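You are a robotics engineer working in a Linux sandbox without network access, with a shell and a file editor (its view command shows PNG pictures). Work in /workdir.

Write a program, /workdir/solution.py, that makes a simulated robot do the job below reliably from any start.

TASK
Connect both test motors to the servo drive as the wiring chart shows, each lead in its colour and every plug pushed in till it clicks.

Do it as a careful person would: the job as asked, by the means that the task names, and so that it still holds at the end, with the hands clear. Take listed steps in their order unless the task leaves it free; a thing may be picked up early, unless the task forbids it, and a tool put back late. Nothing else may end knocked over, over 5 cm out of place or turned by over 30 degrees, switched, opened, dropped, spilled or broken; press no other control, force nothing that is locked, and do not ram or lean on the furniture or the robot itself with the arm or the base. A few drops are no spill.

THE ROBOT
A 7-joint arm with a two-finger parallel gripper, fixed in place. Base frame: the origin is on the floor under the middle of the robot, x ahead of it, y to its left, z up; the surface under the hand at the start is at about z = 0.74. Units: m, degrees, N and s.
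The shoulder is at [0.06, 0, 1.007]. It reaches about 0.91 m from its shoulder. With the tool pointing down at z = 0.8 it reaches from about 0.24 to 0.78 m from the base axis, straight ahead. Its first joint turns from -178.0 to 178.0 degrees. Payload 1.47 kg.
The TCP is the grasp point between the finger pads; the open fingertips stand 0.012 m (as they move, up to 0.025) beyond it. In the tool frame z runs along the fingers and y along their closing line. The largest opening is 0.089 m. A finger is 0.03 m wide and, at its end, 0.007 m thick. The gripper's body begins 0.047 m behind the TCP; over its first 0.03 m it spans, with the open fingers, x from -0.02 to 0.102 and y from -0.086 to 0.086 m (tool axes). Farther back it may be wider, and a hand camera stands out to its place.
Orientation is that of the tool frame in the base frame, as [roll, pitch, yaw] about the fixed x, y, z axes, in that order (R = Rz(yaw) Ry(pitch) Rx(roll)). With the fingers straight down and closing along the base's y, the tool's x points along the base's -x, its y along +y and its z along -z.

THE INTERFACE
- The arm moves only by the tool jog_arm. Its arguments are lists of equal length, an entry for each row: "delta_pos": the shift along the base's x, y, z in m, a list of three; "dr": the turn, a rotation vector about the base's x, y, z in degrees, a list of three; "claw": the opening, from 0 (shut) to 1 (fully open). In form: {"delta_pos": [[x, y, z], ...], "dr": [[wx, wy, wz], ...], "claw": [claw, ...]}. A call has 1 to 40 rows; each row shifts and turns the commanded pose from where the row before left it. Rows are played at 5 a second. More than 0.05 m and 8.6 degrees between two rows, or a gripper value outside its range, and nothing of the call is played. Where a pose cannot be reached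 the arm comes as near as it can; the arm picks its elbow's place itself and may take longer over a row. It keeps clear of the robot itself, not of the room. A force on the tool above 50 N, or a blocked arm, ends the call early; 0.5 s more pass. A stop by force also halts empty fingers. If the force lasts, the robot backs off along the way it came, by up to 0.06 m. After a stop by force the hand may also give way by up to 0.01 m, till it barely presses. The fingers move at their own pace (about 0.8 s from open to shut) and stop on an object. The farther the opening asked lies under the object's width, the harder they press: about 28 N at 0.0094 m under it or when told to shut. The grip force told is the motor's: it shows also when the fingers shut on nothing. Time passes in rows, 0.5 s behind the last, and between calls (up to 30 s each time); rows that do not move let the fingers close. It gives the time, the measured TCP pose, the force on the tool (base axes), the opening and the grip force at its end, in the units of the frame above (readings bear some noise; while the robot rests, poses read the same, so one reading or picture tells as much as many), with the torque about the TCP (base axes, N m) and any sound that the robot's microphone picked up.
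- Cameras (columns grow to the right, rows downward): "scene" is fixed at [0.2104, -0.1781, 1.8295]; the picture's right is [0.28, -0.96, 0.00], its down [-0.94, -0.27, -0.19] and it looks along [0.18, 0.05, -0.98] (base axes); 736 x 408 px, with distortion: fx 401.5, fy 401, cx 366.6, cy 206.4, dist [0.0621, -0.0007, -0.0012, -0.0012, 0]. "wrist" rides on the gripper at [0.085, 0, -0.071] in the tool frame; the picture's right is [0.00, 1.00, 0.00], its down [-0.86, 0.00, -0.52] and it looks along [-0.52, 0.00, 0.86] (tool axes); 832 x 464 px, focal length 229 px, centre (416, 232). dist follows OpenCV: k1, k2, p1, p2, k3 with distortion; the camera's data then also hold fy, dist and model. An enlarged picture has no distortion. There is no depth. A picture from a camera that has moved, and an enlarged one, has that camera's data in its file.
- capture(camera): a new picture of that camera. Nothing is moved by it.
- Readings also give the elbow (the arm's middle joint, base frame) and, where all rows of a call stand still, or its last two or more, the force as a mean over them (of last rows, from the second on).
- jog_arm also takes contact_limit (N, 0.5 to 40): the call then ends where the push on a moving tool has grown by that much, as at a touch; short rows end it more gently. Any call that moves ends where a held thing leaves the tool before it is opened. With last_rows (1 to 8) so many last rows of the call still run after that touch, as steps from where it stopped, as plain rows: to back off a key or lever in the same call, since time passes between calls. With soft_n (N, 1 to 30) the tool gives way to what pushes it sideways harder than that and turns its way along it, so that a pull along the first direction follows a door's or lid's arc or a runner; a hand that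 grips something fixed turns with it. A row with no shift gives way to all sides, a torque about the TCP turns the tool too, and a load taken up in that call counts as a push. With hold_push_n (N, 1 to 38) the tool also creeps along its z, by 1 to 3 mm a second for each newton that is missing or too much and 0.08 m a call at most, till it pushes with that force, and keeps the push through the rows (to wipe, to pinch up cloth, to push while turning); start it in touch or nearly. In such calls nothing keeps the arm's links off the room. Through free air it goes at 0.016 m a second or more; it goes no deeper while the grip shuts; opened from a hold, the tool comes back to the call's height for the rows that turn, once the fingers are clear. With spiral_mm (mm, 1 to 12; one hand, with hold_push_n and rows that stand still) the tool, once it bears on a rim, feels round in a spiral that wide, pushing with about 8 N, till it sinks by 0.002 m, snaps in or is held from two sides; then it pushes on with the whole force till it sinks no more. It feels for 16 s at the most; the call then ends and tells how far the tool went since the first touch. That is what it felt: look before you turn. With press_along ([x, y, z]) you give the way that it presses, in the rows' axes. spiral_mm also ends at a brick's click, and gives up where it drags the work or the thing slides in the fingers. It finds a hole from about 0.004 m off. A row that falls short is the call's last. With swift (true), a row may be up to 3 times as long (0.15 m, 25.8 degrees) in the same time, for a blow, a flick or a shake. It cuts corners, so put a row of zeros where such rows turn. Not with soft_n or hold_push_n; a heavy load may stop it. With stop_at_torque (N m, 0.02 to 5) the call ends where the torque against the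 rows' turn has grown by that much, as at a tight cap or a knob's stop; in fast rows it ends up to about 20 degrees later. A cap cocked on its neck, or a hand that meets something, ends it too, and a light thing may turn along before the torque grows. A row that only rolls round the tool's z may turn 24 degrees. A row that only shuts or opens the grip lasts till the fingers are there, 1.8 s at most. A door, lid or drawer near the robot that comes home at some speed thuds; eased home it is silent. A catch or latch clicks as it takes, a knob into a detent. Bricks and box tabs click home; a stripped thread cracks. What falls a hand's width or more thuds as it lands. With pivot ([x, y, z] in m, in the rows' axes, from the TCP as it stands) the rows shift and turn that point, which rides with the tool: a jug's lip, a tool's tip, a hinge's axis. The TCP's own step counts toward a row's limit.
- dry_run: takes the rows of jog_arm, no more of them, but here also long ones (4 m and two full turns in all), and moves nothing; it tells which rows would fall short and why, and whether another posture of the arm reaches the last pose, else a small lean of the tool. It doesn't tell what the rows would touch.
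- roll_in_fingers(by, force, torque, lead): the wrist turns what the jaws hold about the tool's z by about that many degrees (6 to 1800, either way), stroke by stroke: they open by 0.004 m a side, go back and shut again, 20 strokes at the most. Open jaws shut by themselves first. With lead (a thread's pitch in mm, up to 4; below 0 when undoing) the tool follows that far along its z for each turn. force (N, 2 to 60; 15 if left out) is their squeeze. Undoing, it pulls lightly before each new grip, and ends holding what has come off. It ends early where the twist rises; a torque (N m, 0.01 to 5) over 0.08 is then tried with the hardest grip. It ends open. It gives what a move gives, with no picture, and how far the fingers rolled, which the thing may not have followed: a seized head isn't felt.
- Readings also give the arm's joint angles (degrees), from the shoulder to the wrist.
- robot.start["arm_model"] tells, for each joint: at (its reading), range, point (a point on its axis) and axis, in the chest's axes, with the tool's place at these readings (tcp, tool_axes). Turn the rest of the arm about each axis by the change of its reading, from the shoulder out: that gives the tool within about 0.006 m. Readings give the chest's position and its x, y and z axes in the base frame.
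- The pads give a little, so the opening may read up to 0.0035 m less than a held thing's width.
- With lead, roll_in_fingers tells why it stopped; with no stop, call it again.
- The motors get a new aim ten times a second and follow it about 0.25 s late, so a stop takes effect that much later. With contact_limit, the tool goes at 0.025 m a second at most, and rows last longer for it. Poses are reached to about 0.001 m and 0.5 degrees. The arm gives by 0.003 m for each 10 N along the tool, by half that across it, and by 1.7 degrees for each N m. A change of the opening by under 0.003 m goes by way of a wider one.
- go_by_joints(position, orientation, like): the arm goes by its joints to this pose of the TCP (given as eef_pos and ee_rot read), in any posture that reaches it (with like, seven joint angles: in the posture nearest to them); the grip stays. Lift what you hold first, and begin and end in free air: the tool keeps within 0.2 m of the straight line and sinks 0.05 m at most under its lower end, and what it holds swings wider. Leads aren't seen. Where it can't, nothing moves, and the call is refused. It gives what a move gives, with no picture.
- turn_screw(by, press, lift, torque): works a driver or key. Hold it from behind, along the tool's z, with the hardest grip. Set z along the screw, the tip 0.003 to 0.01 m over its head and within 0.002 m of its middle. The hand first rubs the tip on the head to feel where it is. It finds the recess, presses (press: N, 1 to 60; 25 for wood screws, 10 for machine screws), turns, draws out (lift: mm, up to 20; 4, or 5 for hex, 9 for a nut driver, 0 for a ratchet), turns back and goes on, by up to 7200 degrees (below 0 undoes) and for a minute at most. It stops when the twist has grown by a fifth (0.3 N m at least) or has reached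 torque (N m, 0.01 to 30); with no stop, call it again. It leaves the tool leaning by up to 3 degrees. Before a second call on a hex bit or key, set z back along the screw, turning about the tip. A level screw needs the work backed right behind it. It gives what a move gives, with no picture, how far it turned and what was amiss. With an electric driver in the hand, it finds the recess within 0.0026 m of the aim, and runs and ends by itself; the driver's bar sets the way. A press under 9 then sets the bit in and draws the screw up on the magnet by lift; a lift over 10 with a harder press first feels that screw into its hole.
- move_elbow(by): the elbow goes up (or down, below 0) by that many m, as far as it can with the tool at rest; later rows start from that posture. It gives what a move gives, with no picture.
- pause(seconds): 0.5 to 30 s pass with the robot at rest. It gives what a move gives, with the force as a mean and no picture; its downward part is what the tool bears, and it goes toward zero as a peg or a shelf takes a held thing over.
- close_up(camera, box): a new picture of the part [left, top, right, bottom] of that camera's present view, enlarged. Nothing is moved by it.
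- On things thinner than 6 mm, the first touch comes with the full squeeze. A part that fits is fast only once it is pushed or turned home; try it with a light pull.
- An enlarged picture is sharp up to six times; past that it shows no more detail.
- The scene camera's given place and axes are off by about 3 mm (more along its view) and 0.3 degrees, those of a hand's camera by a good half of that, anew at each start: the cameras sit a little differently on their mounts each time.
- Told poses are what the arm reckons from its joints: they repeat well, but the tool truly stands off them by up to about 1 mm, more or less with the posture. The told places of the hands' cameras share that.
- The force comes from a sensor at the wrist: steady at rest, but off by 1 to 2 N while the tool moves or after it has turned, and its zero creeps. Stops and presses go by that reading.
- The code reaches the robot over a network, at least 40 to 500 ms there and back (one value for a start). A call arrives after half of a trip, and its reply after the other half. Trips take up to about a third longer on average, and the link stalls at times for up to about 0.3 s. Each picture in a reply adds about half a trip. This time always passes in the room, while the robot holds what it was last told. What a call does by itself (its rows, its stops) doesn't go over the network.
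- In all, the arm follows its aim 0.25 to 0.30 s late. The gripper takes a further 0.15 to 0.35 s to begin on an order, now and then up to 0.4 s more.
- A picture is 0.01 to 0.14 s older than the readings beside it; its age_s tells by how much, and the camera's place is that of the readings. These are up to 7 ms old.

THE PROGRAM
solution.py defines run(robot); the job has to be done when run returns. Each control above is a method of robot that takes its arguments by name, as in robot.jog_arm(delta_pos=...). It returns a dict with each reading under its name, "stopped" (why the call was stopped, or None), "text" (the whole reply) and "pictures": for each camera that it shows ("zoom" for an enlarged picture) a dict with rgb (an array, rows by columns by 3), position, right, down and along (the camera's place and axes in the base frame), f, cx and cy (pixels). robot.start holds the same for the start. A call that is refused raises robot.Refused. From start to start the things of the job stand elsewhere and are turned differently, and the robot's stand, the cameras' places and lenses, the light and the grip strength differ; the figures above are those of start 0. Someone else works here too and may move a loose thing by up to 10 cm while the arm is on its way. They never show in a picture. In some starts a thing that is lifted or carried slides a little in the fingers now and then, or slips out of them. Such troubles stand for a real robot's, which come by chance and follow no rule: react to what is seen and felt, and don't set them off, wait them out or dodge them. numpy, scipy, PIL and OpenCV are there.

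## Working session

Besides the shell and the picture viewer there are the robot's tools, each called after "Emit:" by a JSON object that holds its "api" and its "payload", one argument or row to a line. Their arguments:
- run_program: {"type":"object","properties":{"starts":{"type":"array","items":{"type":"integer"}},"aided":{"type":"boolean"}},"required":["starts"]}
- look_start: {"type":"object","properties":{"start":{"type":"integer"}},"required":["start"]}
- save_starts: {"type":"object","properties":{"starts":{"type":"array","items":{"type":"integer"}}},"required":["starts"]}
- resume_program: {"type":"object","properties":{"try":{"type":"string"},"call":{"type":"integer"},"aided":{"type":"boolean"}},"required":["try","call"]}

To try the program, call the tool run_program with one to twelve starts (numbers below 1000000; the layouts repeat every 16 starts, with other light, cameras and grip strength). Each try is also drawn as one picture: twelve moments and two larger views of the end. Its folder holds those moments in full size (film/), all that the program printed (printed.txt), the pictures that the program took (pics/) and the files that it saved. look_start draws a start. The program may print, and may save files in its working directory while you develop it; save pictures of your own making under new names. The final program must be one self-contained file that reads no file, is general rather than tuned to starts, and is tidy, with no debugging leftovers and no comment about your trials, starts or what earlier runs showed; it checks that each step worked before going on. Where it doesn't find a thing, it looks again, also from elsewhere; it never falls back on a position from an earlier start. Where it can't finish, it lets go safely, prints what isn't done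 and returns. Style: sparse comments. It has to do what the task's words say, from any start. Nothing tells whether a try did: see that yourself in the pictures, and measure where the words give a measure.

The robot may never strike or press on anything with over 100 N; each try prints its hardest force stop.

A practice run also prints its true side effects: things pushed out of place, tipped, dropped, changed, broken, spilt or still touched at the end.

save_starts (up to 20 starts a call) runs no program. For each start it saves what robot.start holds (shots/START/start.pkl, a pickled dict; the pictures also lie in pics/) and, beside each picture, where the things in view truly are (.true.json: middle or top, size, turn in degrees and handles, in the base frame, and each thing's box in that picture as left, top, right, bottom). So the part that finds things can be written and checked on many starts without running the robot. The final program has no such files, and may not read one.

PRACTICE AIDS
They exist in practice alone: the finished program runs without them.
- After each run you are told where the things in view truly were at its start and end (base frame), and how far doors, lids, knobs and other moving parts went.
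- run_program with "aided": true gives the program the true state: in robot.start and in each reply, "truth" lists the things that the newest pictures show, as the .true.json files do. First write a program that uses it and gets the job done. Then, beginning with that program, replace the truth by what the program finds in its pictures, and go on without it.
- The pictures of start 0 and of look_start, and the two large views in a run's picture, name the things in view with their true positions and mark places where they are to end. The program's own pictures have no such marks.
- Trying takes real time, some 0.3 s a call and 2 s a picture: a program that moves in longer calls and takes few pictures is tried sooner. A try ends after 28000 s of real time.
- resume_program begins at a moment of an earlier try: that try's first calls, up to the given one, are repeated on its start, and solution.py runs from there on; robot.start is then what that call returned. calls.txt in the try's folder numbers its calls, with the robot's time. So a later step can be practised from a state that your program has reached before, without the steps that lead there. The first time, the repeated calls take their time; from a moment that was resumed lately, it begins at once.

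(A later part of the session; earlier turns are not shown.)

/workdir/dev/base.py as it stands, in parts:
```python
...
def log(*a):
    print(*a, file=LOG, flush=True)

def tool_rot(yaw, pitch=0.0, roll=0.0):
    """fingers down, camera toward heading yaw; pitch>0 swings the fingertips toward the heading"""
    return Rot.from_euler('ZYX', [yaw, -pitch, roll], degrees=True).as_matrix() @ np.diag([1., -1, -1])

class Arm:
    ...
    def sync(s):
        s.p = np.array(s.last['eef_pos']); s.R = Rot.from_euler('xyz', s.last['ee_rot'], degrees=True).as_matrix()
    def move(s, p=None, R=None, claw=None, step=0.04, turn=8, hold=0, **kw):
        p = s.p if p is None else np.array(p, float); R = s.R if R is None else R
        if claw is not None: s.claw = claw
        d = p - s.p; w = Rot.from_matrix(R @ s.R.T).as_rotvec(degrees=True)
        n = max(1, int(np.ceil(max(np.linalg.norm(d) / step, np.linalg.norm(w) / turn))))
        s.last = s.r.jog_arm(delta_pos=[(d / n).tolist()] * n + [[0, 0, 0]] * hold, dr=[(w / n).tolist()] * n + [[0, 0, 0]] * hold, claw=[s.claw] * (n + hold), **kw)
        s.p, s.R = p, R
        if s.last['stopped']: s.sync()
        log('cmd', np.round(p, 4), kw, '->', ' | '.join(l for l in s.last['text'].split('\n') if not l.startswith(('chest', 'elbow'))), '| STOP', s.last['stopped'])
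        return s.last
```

```bash
cd /workdir; ls runs/004_start0 runs/004_start0/pics | grep -v json | tr '\n' ' '; sed -e 's/joints allow a turn about the tool.s z of/allow/; s/contact_force/F/; s/joint angles/J/' runs/004_start0/log.txt | cut -c1-420 | grep -v '^cap' | awk 'NR<=13 || /contact_limit|^t:/'; grep -m1 '^cap' runs/004_start0/log.txt; cat > dev/mont.py <<'EOF'
import cv2,sys,numpy as np
def mont(ims,out,cols=2,w=832,labels=None):
    h=int(w*ims[0].shape[0]/ims[0].shape[1]); ims=[cv2.resize(i,(w,h),interpolation=cv2.INTER_AREA) for i in ims]
    if labels:
        for i,l in zip(ims,labels): cv2.putText(i,str(l),(3,14),0,0.5,(0,255,255),1)
    while len(ims)%cols: ims.append(ims[0]*0)
    cv2.imwrite(out,np.vstack([np.hstack(ims[i:i+cols]) for i in range(0,len(ims),cols)]))
if __name__=='__main__':
    mont([cv2.imread(f) for f in sys.argv[4:]],sys.argv[1],int(sys.argv[2]),int(sys.argv[3]),[f.split('/')[-1] for f in sys.argv[4:]])
EOF
python3 dev/mont.py v/a.png 3 620 $(ls runs/004_start0/pics/*.png | tail -n +3 | head -18)
```

```text
runs/004_start0: calls.txt film film.png log.txt pics printed.txt solution.py  runs/004_start0/pics: 000_scene.png 000_wrist.png 004_wrist.png 006_wrist.png 008_wrist.png 011_wrist.png 012_zoom.png 014_wrist.png 015_zoom.png 017_wrist.png 018_zoom.png 021_wrist.png 022_zoom.png 026_wrist.png 027_zoom.png 029_wrist.png 030_zoom.png 032_wrist.png 033_zoom.png cmd [0.45 0.1  1.  ] {} -> t: 3.0 | eef_pos: [0.4506, 0.0998, 1.0001] | ee_rot: [-179.9, 0.0, 89.8] | F: [-2.8, -3.7, -2.0] | torque: [0.53, -0.43, 0.01] | grip_width: 0.0887 | grasp_force: 0.1 | J: [11.5, -13.8, 2.5, 125.9, 0.7, 68.0, -76.1] | allow: [260.0, -100.0] | STOP None
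cmd [ 0.45 -0.05  1.  ] {} -> t: 6.0 | eef_pos: [0.4502, -0.0504, 1.0001] | ee_rot: [-180.0, -0.2, -0.1] | F: [-3.7, -4.9, -2.6] | torque: [0.71, -0.56, 0.02] | grip_width: 0.0887 | grasp_force: 0.1 | J: [-6.7, -15.9, -0.6, 127.9, -0.1, 67.8, -7.2] | allow: [190.0, -170.0] | STOP None
cmd [ 0.45 -0.05  1.05] {} -> t: 7.6 | eef_pos: [0.4505, -0.0501, 1.0499] | ee_rot: [180.0, -24.8, 0.0] | F: [-3.5, -3.5, -4.1] | torque: [0.45, -0.74, 0.23] | grip_width: 0.0887 | grasp_force: 0.1 | J: [-6.1, -35.5, -2.5, 143.7, 2.9, 47.3, -10.0] | allow: [210.0, -210.0] | STOP None
cmd [ 0.5  -0.05  0.85] {} -> t: 9.5 | eef_pos: [0.5009, -0.0499, 0.8506] | ee_rot: [-180.0, -24.7, 0.0] | F: [-3.6, -3.8, -3.4] | torque: [0.48, -0.71, 0.25] | grip_width: 0.0887 | grasp_force: 0.0 | J: [2.8, -3.4, -7.6, 153.2, 16.4, 5.7, -20.9] | allow: [200.0, -160.0] | STOP None
cmd [ 0.5  -0.05  0.8 ] {} -> t: 12.4 | eef_pos: [0.5007, -0.0503, 0.8007] | ee_rot: [-179.9, -44.9, -0.1] | F: [-2.6, -2.9, -4.9] | torque: [0.28, -0.8, 0.32] | grip_width: 0.0887 | grasp_force: 0.1 | J: [-73.5, 48.0, 71.3, 159.1, 30.9, -52.5, -60.0] | allow: [290.0, -270.0] | STOP None
cmd [0.5  0.22 0.8 ] {} -> t: 14.6 | eef_pos: [0.5002, 0.2205, 0.8001] | ee_rot: [-180.0, -44.9, 0.0] | F: [-2.9, -2.5, -4.8] | torque: [0.25, -0.81, 0.28] | grip_width: 0.0887 | grasp_force: 0.0 | J: [-11.8, 58.2, 65.3, 134.7, 57.1, -76.7, -47.9] | allow: [240.0, -150.0] | STOP None
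cmd [0.5  0.34 0.8 ] {} -> t: 16.8 | eef_pos: [0.4995, 0.3408, 0.8003] | ee_rot: [179.9, -44.8, -44.9] | F: [-2.3, -1.9, -3.9] | torque: [-0.11, -0.55, 0.33] | grip_width: 0.0887 | grasp_force: 0.0 | J: [41.5, 76.6, 40.8, 50.5, 98.0, -91.4, -51.7] | allow: [230.0, -120.0] | STOP None
cmd [0.64 0.4  0.8 ] {} -> t: 18.1 | eef_pos: [0.5079, 0.3423, 0.8004] | ee_rot: [-179.8, -44.9, -47.7] | F: [-2.8, -1.9, -4.1] | torque: [-0.13, -0.59, 0.36] | grip_width: 0.0887 | grasp_force: 0.1 | J: [47.6, 85.3, 40.5, 27.9, 97.1, -94.0, -61.8] | out of reach, approached as far as the arm can: row 1 (row 1: joint 6 at its end (1 is at the shoulder); short by 0.018 m and 5.0 degrees) | allow: [240.0, -110.0] | STO
cmd [0.45 0.3  0.85] {} -> t: 21.8 | eef_pos: [0.3179, 0.2424, 0.8502] | ee_rot: [-151.0, -7.8, 28.7] | F: [-3.7, -5.0, -2.5] | torque: [0.81, -0.44, -0.36] | grip_width: 0.0887 | grasp_force: 0.1 | J: [-45.8, 60.8, 96.9, 133.8, 128.7, -46.9, -130.9] | allow: [350.0, -60.0] | STOP None
cmd [0.514 0.299 0.8  ] {} -> t: 23.6 | eef_pos: [0.3822, 0.2415, 0.7994] | ee_rot: [-168.4, -34.0, 56.2] | F: [-2.7, -3.2, -4.0] | torque: [0.73, -0.42, -0.17] | grip_width: 0.0887 | grasp_force: 0.1 | J: [-50.3, 52.8, 89.6, 144.7, 97.9, -25.9, -139.9] | allow: [360.0, -30.0] | STOP None
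cmd [0.514 0.299 0.8  ] {} -> t: 25.2 | eef_pos: [0.3821, 0.2417, 0.7996] | ee_rot: [-151.2, -7.5, 49.6] | F: [-3.4, -5.5, -2.2] | torque: [0.81, -0.36, -0.45] | grip_width: 0.0308 | grasp_force: 0.0 | J: [-31.3, 76.3, 85.1, 109.2, 126.7, -63.2, -163.1] | allow: [360.0, -20.0] | STOP None
cmd [0.469 0.041 0.8  ] {} -> t: 27.8 | eef_pos: [0.3365, -0.0156, 0.8003] | ee_rot: [-168.5, -33.8, 42.0] | F: [-3.4, -3.3, -3.8] | torque: [0.67, -0.57, -0.13] | grip_width: 0.0887 | grasp_force: 0.1 | J: [-102.2, 117.8, 101.1, 154.1, 94.7, -84.9, -175.5] | allow: [360.0, 0.0] | STOP None
cmd [0.54 0.   0.8 ] {} -> t: 29.4 | eef_pos: [0.408, -0.0574, 0.7996] | ee_rot: [-150.9, -7.5, 28.7] | F: [-3.8, -5.2, -2.7] | torque: [0.84, -0.45, -0.38] | grip_width: 0.0887 | grasp_force: 0.0 | J: [-76.0, 94.8, 95.7, 112.2, 115.7, -86.2, -174.0] | allow: [360.0, 0.0] | STOP None
cmd [0.54  0.    0.745] {'contact_limit': 3} -> t: 32.6 | eef_pos: [0.4078, -0.0573, 0.77] | ee_rot: [-151.0, -7.3, 28.6] | F: [0.0, 0.3, 1.0] | torque: [-0.01, 0.03, 0.01] | grip_width: 0.0 | grasp_force: 20.7 | J: [-76.1, 96.4, 92.3, 111.9, 113.0, -84.3, -175.3] | allow: [360.0, 0.0] | stopped in row 5: the force on the tool changed by as much as was asked; the commanded pose now lies on the row's line, as far alon
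t: 33.7 | eef_pos: [0.4078, -0.0573, 0.77] | ee_rot: [-151.0, -7.3, 28.6] | F: [0.1, 0.2, 1.0] | mean force: [0.11, 0.32, 0.9] | torque: [
cmd [0.54  0.    0.745] {'contact_limit': 3} -> t: 39.0 | eef_pos: [0.5066, -0.0137, 0.7702] | ee_rot: [-151.1, -7.3, 28.4] | F: [0.0, 0.2, 2.5] | torque: [-0.01, 0.0, 0.01] | grip_width: 0.0141 | grasp_force: 0.1 | J: [-53.0, 106.0, 104.9, 87.2, 101.6, -94.6, -175.5] | allow: [360.0, 0.0] | stopped in row 6: the force on the tool changed by as much as was asked; the commanded pose now lies on the row's line, as far 
t: 40.1 | eef_pos: [0.5065, -0.0136, 0.7703] | ee_rot: [-151.1, -7.3, 28.4] | F: [0.1, 0.2, 2.4] | mean force: [0.24, 0.18, 2.49] | torque
cmd [0.54  0.    0.745] {'contact_limit': 3} -> t: 44.6 | eef_pos: [0.5152, -0.007, 0.7693] | ee_rot: [-151.7, -7.6, 28.0] | F: [-0.5, 0.3, 2.2] | torque: [0.06, 0.0, 0.01] | grip_width: 0.0276 | grasp_force: 0.1 | J: [-51.0, 106.3, 105.9, 85.6, 100.1, -94.6, -175.2] | allow: [360.0, 0.0] | stopped in row 6: the force on the tool changed by as much as was asked; the commanded pose now lies on the row's line, as far a
t: 45.7 | eef_pos: [0.5152, -0.0072, 0.7693] | ee_rot: [-151.7, -7.6, 28.0] | F: [-0.2, 0.5, 2.4] | mean force: [-0.34, 0.49, 2.32] | torq
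cmd [0.54  0.    0.745] {'contact_limit': 3} -> t: 51.2 | eef_pos: [0.5215, -0.0035, 0.7632] | ee_rot: [-151.7, -7.4, 27.6] | F: [-0.4, 0.9, 2.9] | torque: [0.04, -0.01, 0.02] | grip_width: 0.0409 | grasp_force: 0.2 | J: [-49.4, 107.1, 106.6, 83.5, 98.8, -94.8, -175.6] | allow: [360.0, 0.0] | stopped in row 11: the force on the tool changed by as much as was asked; the commanded pose now lies on the row's line, as fa
t: 52.2 | eef_pos: [0.5215, -0.0035, 0.7632] | ee_rot: [-151.7, -7.4, 27.6] | F: [-0.3, 1.1, 2.8] | mean force: [-0.32, 0.96, 2.84] | torq
cmd [0.54  0.    0.745] {'contact_limit': 3} -> t: 56.8 | eef_pos: [0.5232, -0.0024, 0.7633] | ee_rot: [-151.7, -7.3, 27.6] | F: [-1.6, 1.3, 2.3] | torque: [-0.01, -0.05, 0.0] | grip_width: 0.0636 | grasp_force: 0.0 | J: [-48.8, 106.9, 106.5, 82.7, 98.9, -94.7, -175.8] | allow: [360.0, 0.0] | stopped in row 5: the force on the tool changed by as much as was asked; the commanded pose now lies on the row's line, as far
t: 57.8 | eef_pos: [0.5232, -0.0024, 0.7633] | ee_rot: [-151.7, -7.3, 27.6] | F: [-1.5, 1.1, 2.2] | mean force: [-1.47, 1.17, 2.24] | torq
cap taken ['stopped', 'text', 'taken', 'truth', 'pictures']
```

View /workdir/v/a.png

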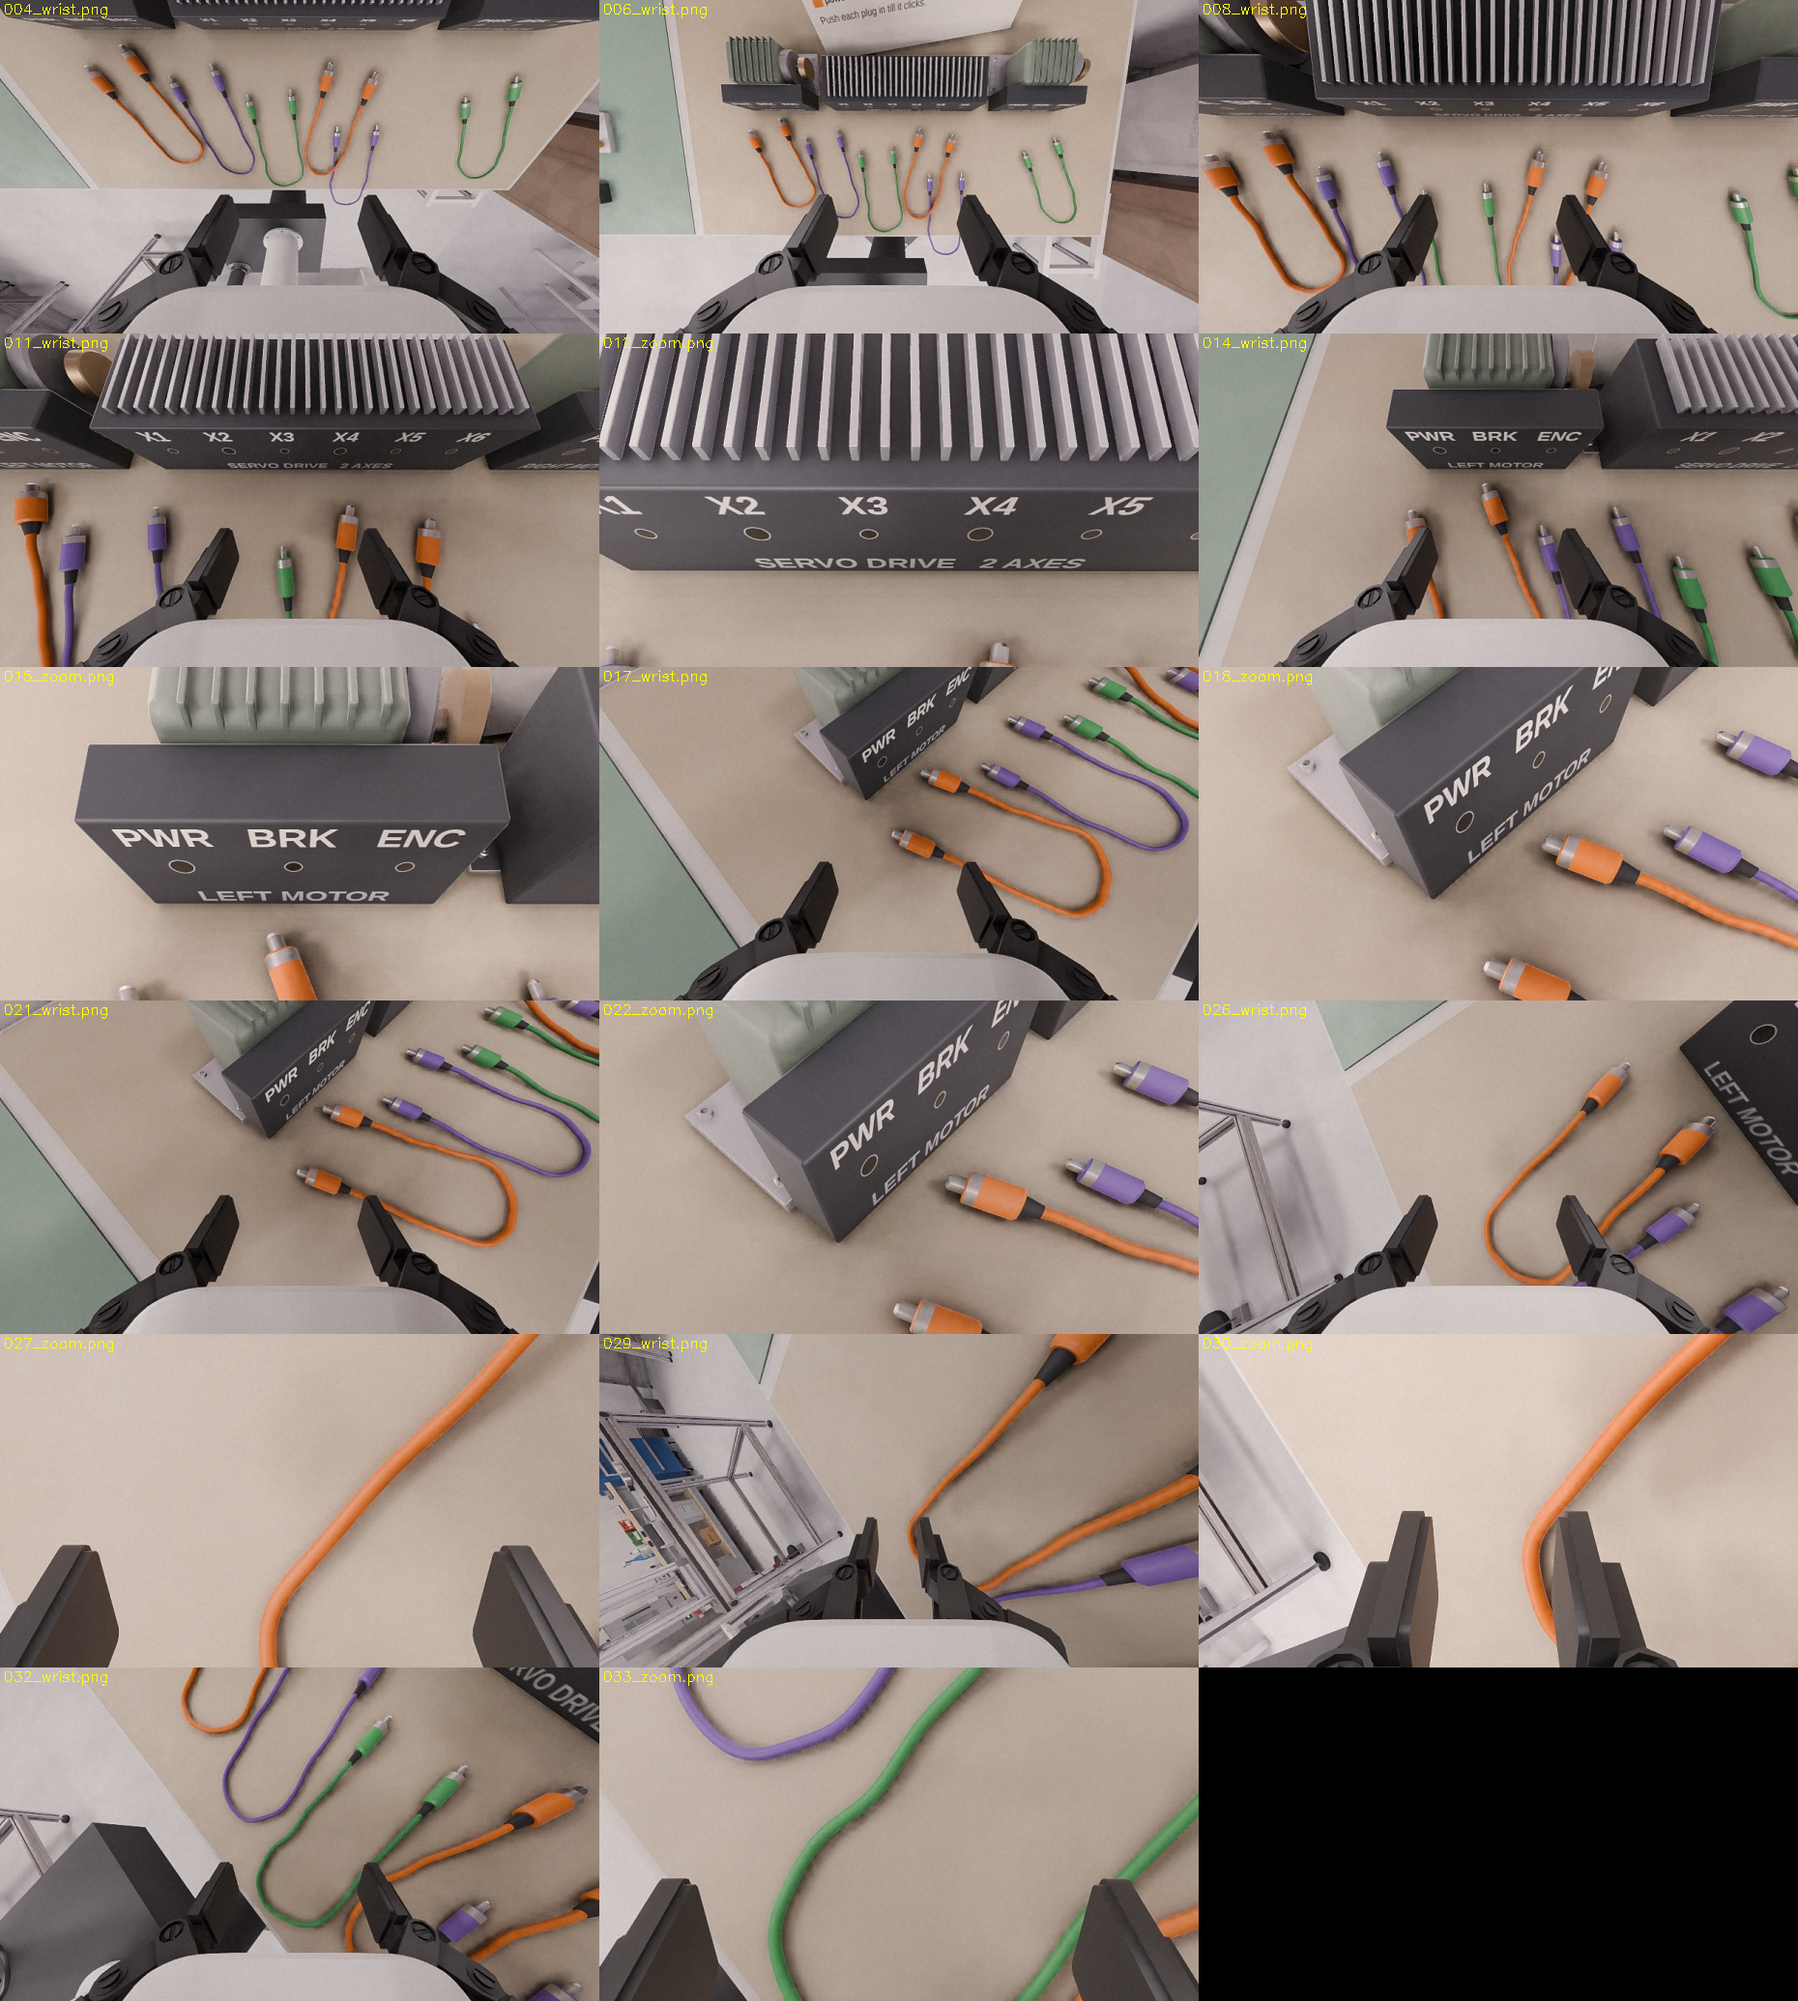

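```bash
cd /workdir; cat > dev/geo.py <<'EOF'
import json,cv2,numpy as np
def load(p):
    c=json.load(open(p+'.json')); c={k:(np.array(v) if isinstance(v,list) else v) for k,v in c.items()}
    c['rgb']=cv2.imread(p+'.png')[:,:,::-1].copy(); return c
def ray(c,u,v):
    d=c['along']+c['right']*(u-c['cx'])/c['f']+c['down']*(v-c['cy'])/c['f']; return d/np.linalg.norm(d)
def tri(obs):
    A=np.zeros((3,3));b=np.zeros(3)
    for c,u,v in obs:
        d=ray(c,u,v);M=np.eye(3)-np.outer(d,d);A+=M;b+=M@c['position']
    X=np.linalg.solve(A,b)
    return X.round(4),[round(1e3*np.linalg.norm(np.cross(X-c['position'],ray(c,u,v))),2) for c,u,v in obs]
def hit(c,u,v,ax,val):
    d=ray(c,u,v);return (c['position']+d*(val-c['position'][ax])/d[ax]).round(4)
def proj(c,X):
    d=np.asarray(X)-c['position'];z=d@c['along']
    return np.stack([c['cx']+c['f']*(d@c['right'])/z,c['cy']+c['f']*(d@c['down'])/z],-1)
EOF
cat > dev/m1.py <<'EOF'
from geo import *
R='../runs/004_start0/pics/'
k=832/606.67
z12,z15,z18,w11,w14,w17,w06,w08=[load(R+n) for n in ('012_zoom','015_zoom','018_zoom','011_wrist','014_wrist','017_wrist','006_wrist','008_wrist')]
o7=load('../runs/003_start0/pics/007_zoom');o4=load('../runs/003_start0/pics/004_zoom')
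def m(c,x,y): return (c,(x%606.67)*k,(y%337.67)*k)
print('PWR',tri([m(z15,184,877),m(z18,1482,832),(o7,699,831-464)]))
print('BRK',tri([m(z15,297,877),m(z18,1557,769),(o7,420,831-464)]))
print('ENC',tri([m(z15,409.5,877.5),m(z18,1625,712),(o7,140,830-464)]))
print('X2',tri([m(z12,766,540),(o4,1590-832,363)]))
print('X3',tri([m(z12,879,540.5),(o4,1311-832,363)]))
print('X4',tri([m(z12,992,541),(o4,1031-832,363)]))
print('blk top front left',tri([m(z15,76,830),m(z18,1411,815)]))
print('blk top back left',tri([m(z15,90,755),m(z18,1362,760)]))
print('blk bot left',tri([m(z15,158,914),m(z18,1452,909),(o7,36,660-464)]))
print('blk bot right',tri([m(z15,436,914),(o7,802,662-464)]))
X=0.6
X=tri([m(z12,879,540.5),(o4,1311-832,363)])[0][0]
print('drive top',hit(*m(w11,92,432),0,X),hit(*m(w11,547,433),0,X),'bot',hit(*m(w11,168,475),0,X),hit(*m(w11,461,475),0,X))
print('fin',tri([m(w11,108,402),m(w08,1340,82)]))
EOF
cd dev; python3 m1.py; cd ..
python3 - <<'EOF'
import re
s=open('/workdir/dev/base.py').read()
s=s.replace("if s.last['stopped']: s.sync()","if s.last['stopped'] or 'out of reach' in s.last['text'] or 'stopped' in s.last['text']: s.sync()")
open('/workdir/dev/base.py','w').write(s)
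EOF
grep -m1 'stopped in row' runs/004_start0/log.txt | cut -c300-
cat dev/base.py - > solution.py <<'EOF'

def run(robot):
    a = Arm(robot)
    def cap(): 
        r = robot.capture(camera='wrist')
    def zoom(u, v, k): robot.close_up(camera='wrist', box=[u - 416 / k, v - 232 / k, u + 416 / k, v + 232 / k])
    a.move([0.6, 0.36, 0.9], tool_rot(90, -20))
    a.move([0.63, 0.36, 0.80], tool_rot(90, -25)); cap()
    a.move([0.6, 0.36, 0.9], tool_rot(90, 0))
    a.move([0.514, 0.299, 0.80], tool_rot(111, 0)); zoom(416, 200, 4)
    a.move([0.514, 0.299, 0.80], tool_rot(21, 0)); zoom(416, 200, 4)
    a.move([0.469, 0.041, 0.80], tool_rot(97, 0)); zoom(416, 200, 4)
    a.move([0.469, 0.041, 0.80], tool_rot(7, 0)); zoom(416, 200, 4)
    a.move([0.45, -0.27, 0.80], tool_rot(0, 0))
    for c in (0.02, 0.15, 0.3, 0.45, 0.7):
        a.move([0.45, -0.27, 0.772], claw=c, hold=4)
        a.move([0.45, -0.27, 0.745], step=0.001, contact_limit=3)
        a.move([0.45, -0.27, 0.772])
    a.move([0.45, -0.27, 0.85])
EOF
```

```text
PWR (array([0.5899, 0.272 , 0.7798]), [np.float64(0.95), np.float64(1.55), np.float64(2.32)])
BRK (array([0.5897, 0.2225, 0.7798]), [np.float64(0.8), np.float64(1.61), np.float64(2.22)])
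ENC (array([0.5891, 0.1734, 0.7801]), [np.float64(0.69), np.float64(1.5), np.float64(2.03)])
X2 (array([0.5859, 0.0096, 0.7842]), [np.float64(1.19), np.float64(1.19)])
X3 (array([ 0.5856, -0.0381,  0.7841]), [np.float64(1.22), np.float64(1.22)])
X4 (array([ 0.5854, -0.0857,  0.7839]), [np.float64(1.2), np.float64(1.2)])
blk top front left (array([0.5912, 0.3004, 0.8097]), [np.float64(1.39), np.float64(1.39)])
blk top back left (array([0.6205, 0.2983, 0.8119]), [np.float64(0.62), np.float64(0.62)])
blk bot left (array([0.5277, 0.2558, 0.8318]), [np.float64(18.02), np.float64(64.89), np.float64(69.95)])
blk bot right (array([0.5021, 0.2212, 0.8583]), [np.float64(34.53), np.float64(34.53)])
drive top [0.5856 0.0902 0.8155] [ 0.5856 -0.2131  0.8137] bot [0.5856 0.093  0.7482] [ 0.5856 -0.2162  0.7473]
fin (array([0.5956, 0.0693, 0.8294]), [np.float64(2.0), np.float64(2.0)])
low a turn about the tool's z of: [360.0, 0.0] | stopped in row 5: the force on the tool changed by as much as was asked; the commanded pose now lies on the row's line, as far along as the tool got | STOP stopped in row 5: the force on the tool changed by as much as was asked; the commanded pose now lies on the row's line, as far along as the tool got
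```

Emit:
{"api": "run_program", "payload": {
  "starts": [0],
  "aided": true
}}

```text
start 0: the program ran to its end; ended at 48 s after 29 calls; force stops 0; side effects: none; picture: runs/005_start0/film.png
truly, at the start (base frame, m): purple brake lead middle [0.394, 0.103, 0.743]; purple plug middle [0.499, 0.17, 0.746], turned -77.0 degrees; purple plug middle [0.518, 0.092, 0.746], turned -77.0 degrees; orange power lead middle [0.42, 0.219, 0.744]; orange plug middle [0.514, 0.299, 0.748], turned -69.0 degrees; orange plug middle [0.543, 0.224, 0.748], turned -69.0 degrees; green encoder lead middle [0.357, -0.012, 0.743]; green plug middle [0.469, 0.041, 0.746], turned -83.0 degrees; green plug middle [0.478, -0.038, 0.746], turned -83.0 degrees; orange power lead middle [0.398, -0.113, 0.746]; orange plug middle [0.519, -0.098, 0.748], turned -101.0 degrees; orange plug middle [0.505, -0.177, 0.748], turned -104.0 degrees; green encoder lead middle [0.379, -0.457, 0.743]; green plug middle [0.469, -0.371, 0.746], turned -65.0 degrees; green plug middle [0.503, -0.443, 0.746], turned -65.0 degrees; purple brake lead middle [0.293, -0.174, 0.743]
truly, at the end (base frame, m): purple brake lead middle [0.394, 0.103, 0.743]; purple plug middle [0.499, 0.17, 0.746], turned -77.0 degrees; purple plug middle [0.518, 0.092, 0.746], turned -77.0 degrees; orange power lead middle [0.42, 0.219, 0.744]; orange plug middle [0.514, 0.299, 0.748], turned -69.0 degrees; orange plug middle [0.543, 0.224, 0.748], turned -69.0 degrees; green encoder lead middle [0.357, -0.012, 0.743]; green plug middle [0.469, 0.041, 0.746], turned -83.0 degrees; green plug middle [0.478, -0.038, 0.746], turned -83.0 degrees; orange power lead middle [0.398, -0.113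, 0.746]; orange plug middle [0.519, -0.098, 0.748], turned -101.0 degrees; orange plug middle [0.505, -0.177, 0.748], turned -104.0 degrees; green encoder lead middle [0.379, -0.457, 0.743]; green plug middle [0.469, -0.371, 0.746], turned -65.0 degrees; green plug middle [0.503, -0.443, 0.746], turned -65.0 degrees; purple brake lead middle [0.293, -0.174, 0.743]
```

```bash
cd /workdir; grep contact_limit runs/005_start0/log.txt | cut -c45-230;  python3 dev/mont.py v/a.png 2 832 $(ls runs/005_start0/pics/*.png | tail -n +3 | head -18)
```

```text
 3} -> t: 24.2 | eef_pos: [0.4495, -0.2702, 0.7639] | ee_rot: [180.0, 0.4, 0.0] | contact_force: [-0.3, 0.1, 0.6] | torque: [0.01, -0.01, 0.0] | grip_width: 0.0011 | grasp_force: 0.1 | j
 3} -> t: 29.6 | eef_pos: [0.45, -0.2699, 0.7649] | ee_rot: [180.0, 0.2, 0.0] | contact_force: [0.4, 0.0, 0.3] | torque: [0.01, 0.06, -0.01] | grip_width: 0.0131 | grasp_force: 0.0 | joi
 3} -> t: 34.9 | eef_pos: [0.4501, -0.2703, 0.7647] | ee_rot: [180.0, 0.3, 0.0] | contact_force: [-0.6, 0.0, 0.7] | torque: [0.03, -0.04, 0.0] | grip_width: 0.0272 | grasp_force: 0.2 | j
 3} -> t: 40.3 | eef_pos: [0.4502, -0.2696, 0.7639] | ee_rot: [180.0, 0.3, 0.0] | contact_force: [0.1, 0.2, 0.8] | torque: [-0.02, 0.04, 0.0] | grip_width: 0.0401 | grasp_force: 0.1 | jo
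 3} -> t: 46.6 | eef_pos: [0.4496, -0.2703, 0.7602] | ee_rot: [-180.0, 0.2, 0.0] | contact_force: [0.2, -0.1, 0.2] | torque: [0.01, 0.0, 0.0] | grip_width: 0.0619 | grasp_force: 0.0 | jo
```

View /workdir/v/a.png

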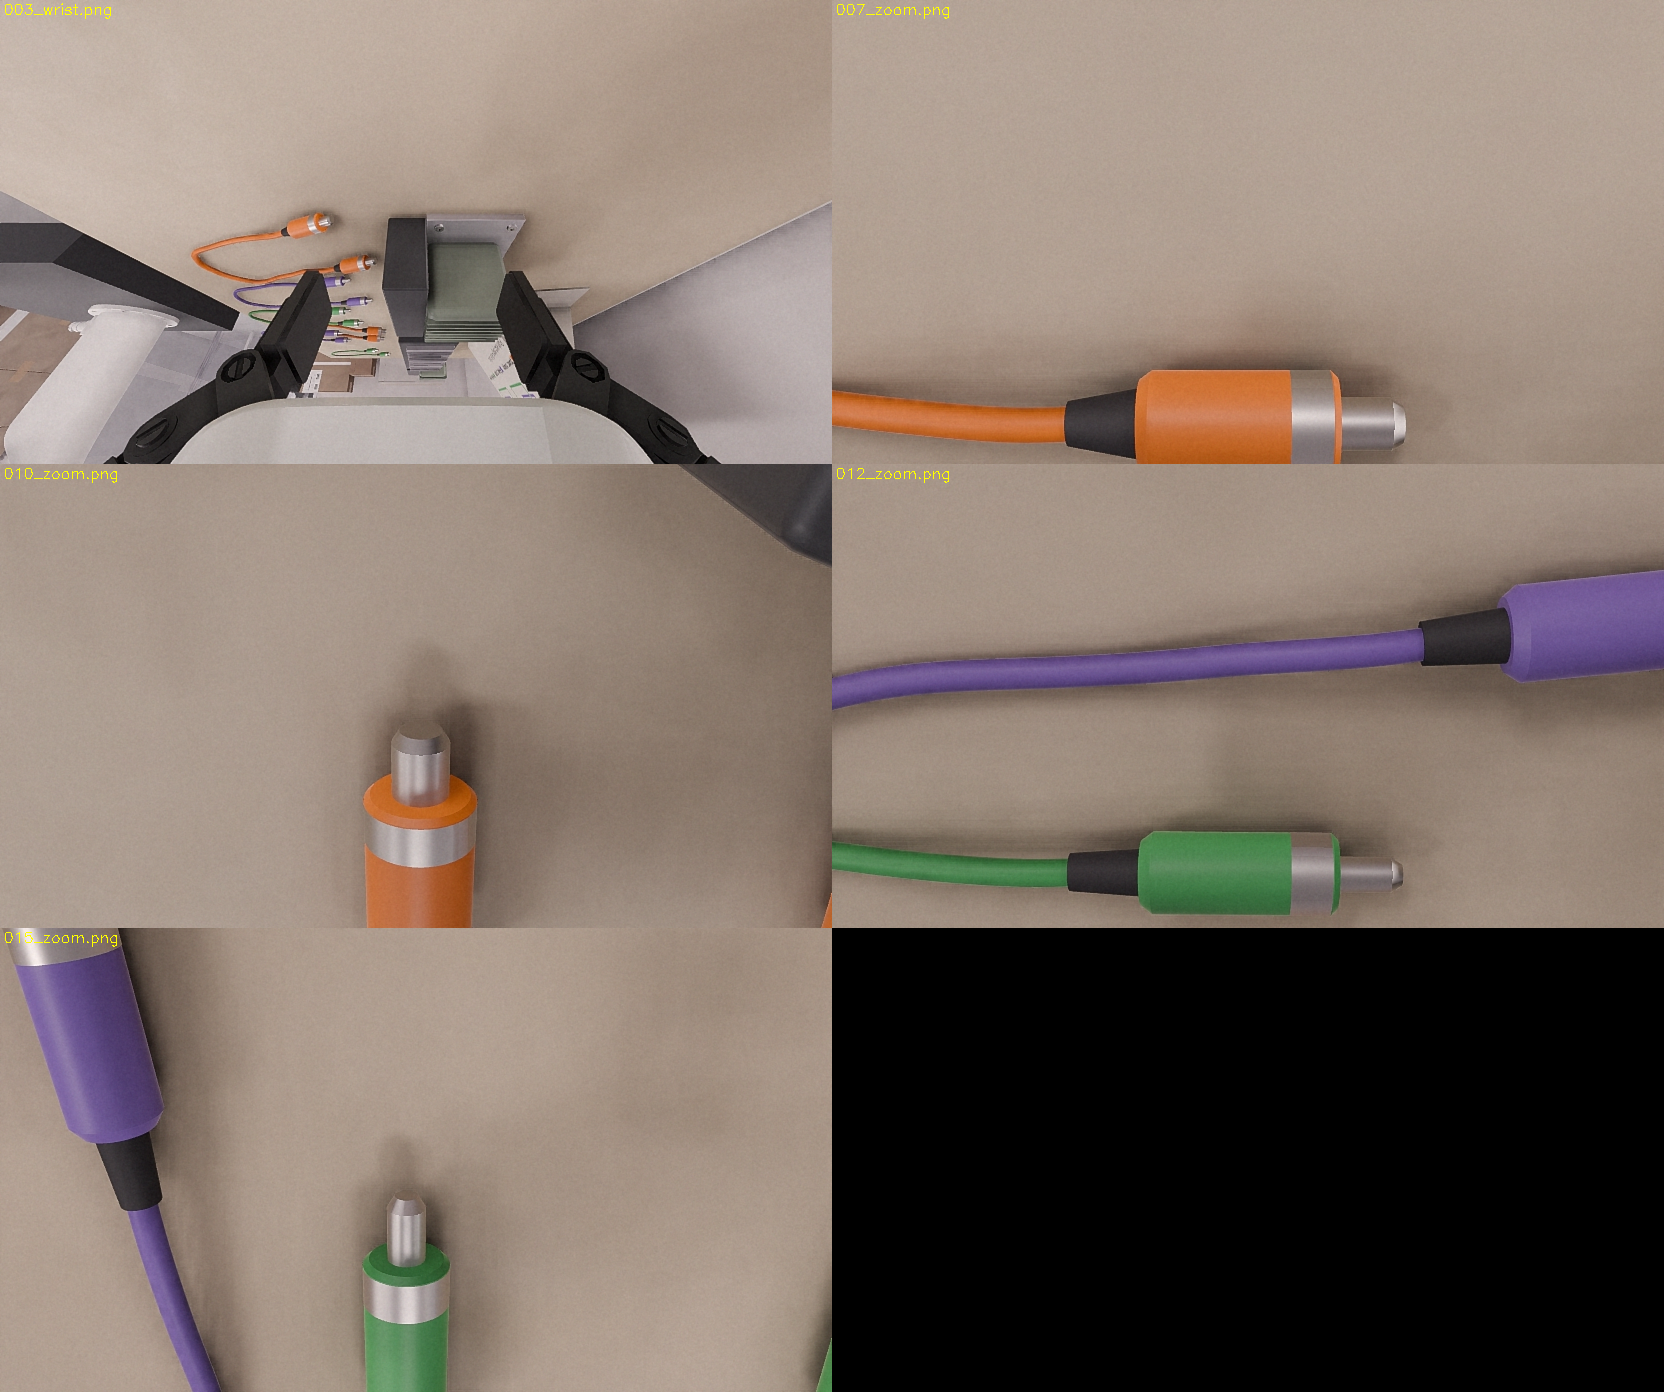

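```bash
cd /workdir; cat > dev/show.sh <<'EOF'
#!/bin/bash
sed -e 's/joints allow a turn about the tool.s z of/allow/; s/contact_force/F/; s/joint angles/J/; s/; the commanded pose now[^|]*//; s/| STOP.*//; s/eef_pos/p/; s/ee_rot/r/; s/grip_width/w/; s/grasp_force/g/; s/torque/T/; s/, /,/g; s/ | /|/g' $1
EOF
chmod +x dev/show.sh
cat dev/base.py - > solution.py <<'EOF'

def run(robot):
    a = Arm(robot)
    def cap(): return robot.capture(camera='wrist')
    def zoom(u, v, k): return robot.close_up(camera='wrist', box=[u - 416 / k, v - 232 / k, u + 416 / k, v + 232 / k])
    def near(r, p): log('   truth', min((t for t in r['truth'] if 'plug' in t['name']), key=lambda t: np.linalg.norm(np.array(t['centre'])[:2] - p[:2])))
    for c, h, rad, s in (([0.514, 0.299], 21, 0.0085, [0.590, 0.272, 0.780]), ([0.499, 0.17], 13, 0.0065, [0.590, 0.2225, 0.780])):
        d = np.array([np.cos(np.radians(h)), np.sin(np.radians(h))]); g = np.array(c) - 0.005 * d
        a.move([*g, 0.82], tool_rot(h + 180), claw=0.33)
        a.move([*g, 0.7665], step=0.015)
        a.move(claw=0)
        near(zoom(416, 225, 3.5), a.p)
        z = 0.7665 + s[2] - 0.74 - rad
        a.move([*g, z], step=0.015)
        a.move([s[0] - 0.033 - 0.03, s[1], z], tool_rot(180), step=0.015)
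        near(zoom(416, 250, 3), a.p)
        a.move([s[0] - 0.033 - 0.006, s[1], z], step=0.015)
        near(zoom(416, 250, 3), a.p)
        for i in range(12):
            r = a.move(a.p + [0.002, 0, 0], hold=2)
            if abs(r['contact_force'][0]) > 22: break
        near(zoom(416, 250, 3), a.p)
        a.move(claw=0.33)
        a.move(a.p + [0, 0, 0.06])
        near(cap(), a.p)
EOF
```

```text
(no output)
```

Emit:
{"api": "run_program", "payload": {
  "starts": [0],
  "aided": true
}}

```text
start 0: the program ran to its end; ended at 53 s after 50 calls; force stops 0; side effects: none; picture: runs/006_start0/film.png
truly, at the start (base frame, m): purple brake lead middle [0.394, 0.103, 0.743]; purple plug middle [0.499, 0.17, 0.746], turned -77.0 degrees; purple plug middle [0.518, 0.092, 0.746], turned -77.0 degrees; orange power lead middle [0.42, 0.219, 0.744]; orange plug middle [0.514, 0.299, 0.748], turned -69.0 degrees; orange plug middle [0.543, 0.224, 0.748], turned -69.0 degrees; green encoder lead middle [0.357, -0.012, 0.743]; green plug middle [0.469, 0.041, 0.746], turned -83.0 degrees; green plug middle [0.478, -0.038, 0.746], turned -83.0 degrees; orange power lead middle [0.398, -0.113, 0.746]; orange plug middle [0.519, -0.098, 0.748], turned -101.0 degrees; orange plug middle [0.505, -0.177, 0.748], turned -104.0 degrees; green encoder lead middle [0.379, -0.457, 0.743]; green plug middle [0.469, -0.371, 0.746], turned -65.0 degrees; green plug middle [0.503, -0.443, 0.746], turned -65.0 degrees; purple brake lead middle [0.293, -0.174, 0.743]
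truly, at the end (base frame, m): purple brake lead middle [0.435, 0.182, 0.755]; purple plug middle [0.573, 0.222, 0.782], turned -90.0 degrees; purple plug middle [0.52, 0.091, 0.746], turned -104.0 degrees; orange power lead middle [0.444, 0.243, 0.755]; orange plug middle [0.573, 0.272, 0.782], turned -90.0 degrees; orange plug middle [0.544, 0.224, 0.748], turned -70.0 degrees; green encoder lead middle [0.357, -0.012, 0.743]; green plug middle [0.469, 0.041, 0.746], turned -83.0 degrees; green plug middle [0.478, -0.038, 0.746], turned -83.0 degrees; orange power lead middle [0.398, -0.113, 0.746]; orange plug middle [0.519, -0.098, 0.748], turned -101.0 degrees; orange plug middle [0.505, -0.177, 0.748], turned -104.0 degrees; green encoder lead middle [0.379, -0.457, 0.743]; green plug middle [0.469, -0.371, 0.746], turned -65.0 degrees; green plug middle [0.503, -0.443, 0.746], turned -65.0 degrees; purple brake lead middle [0.293, -0.174, 0.743]
```

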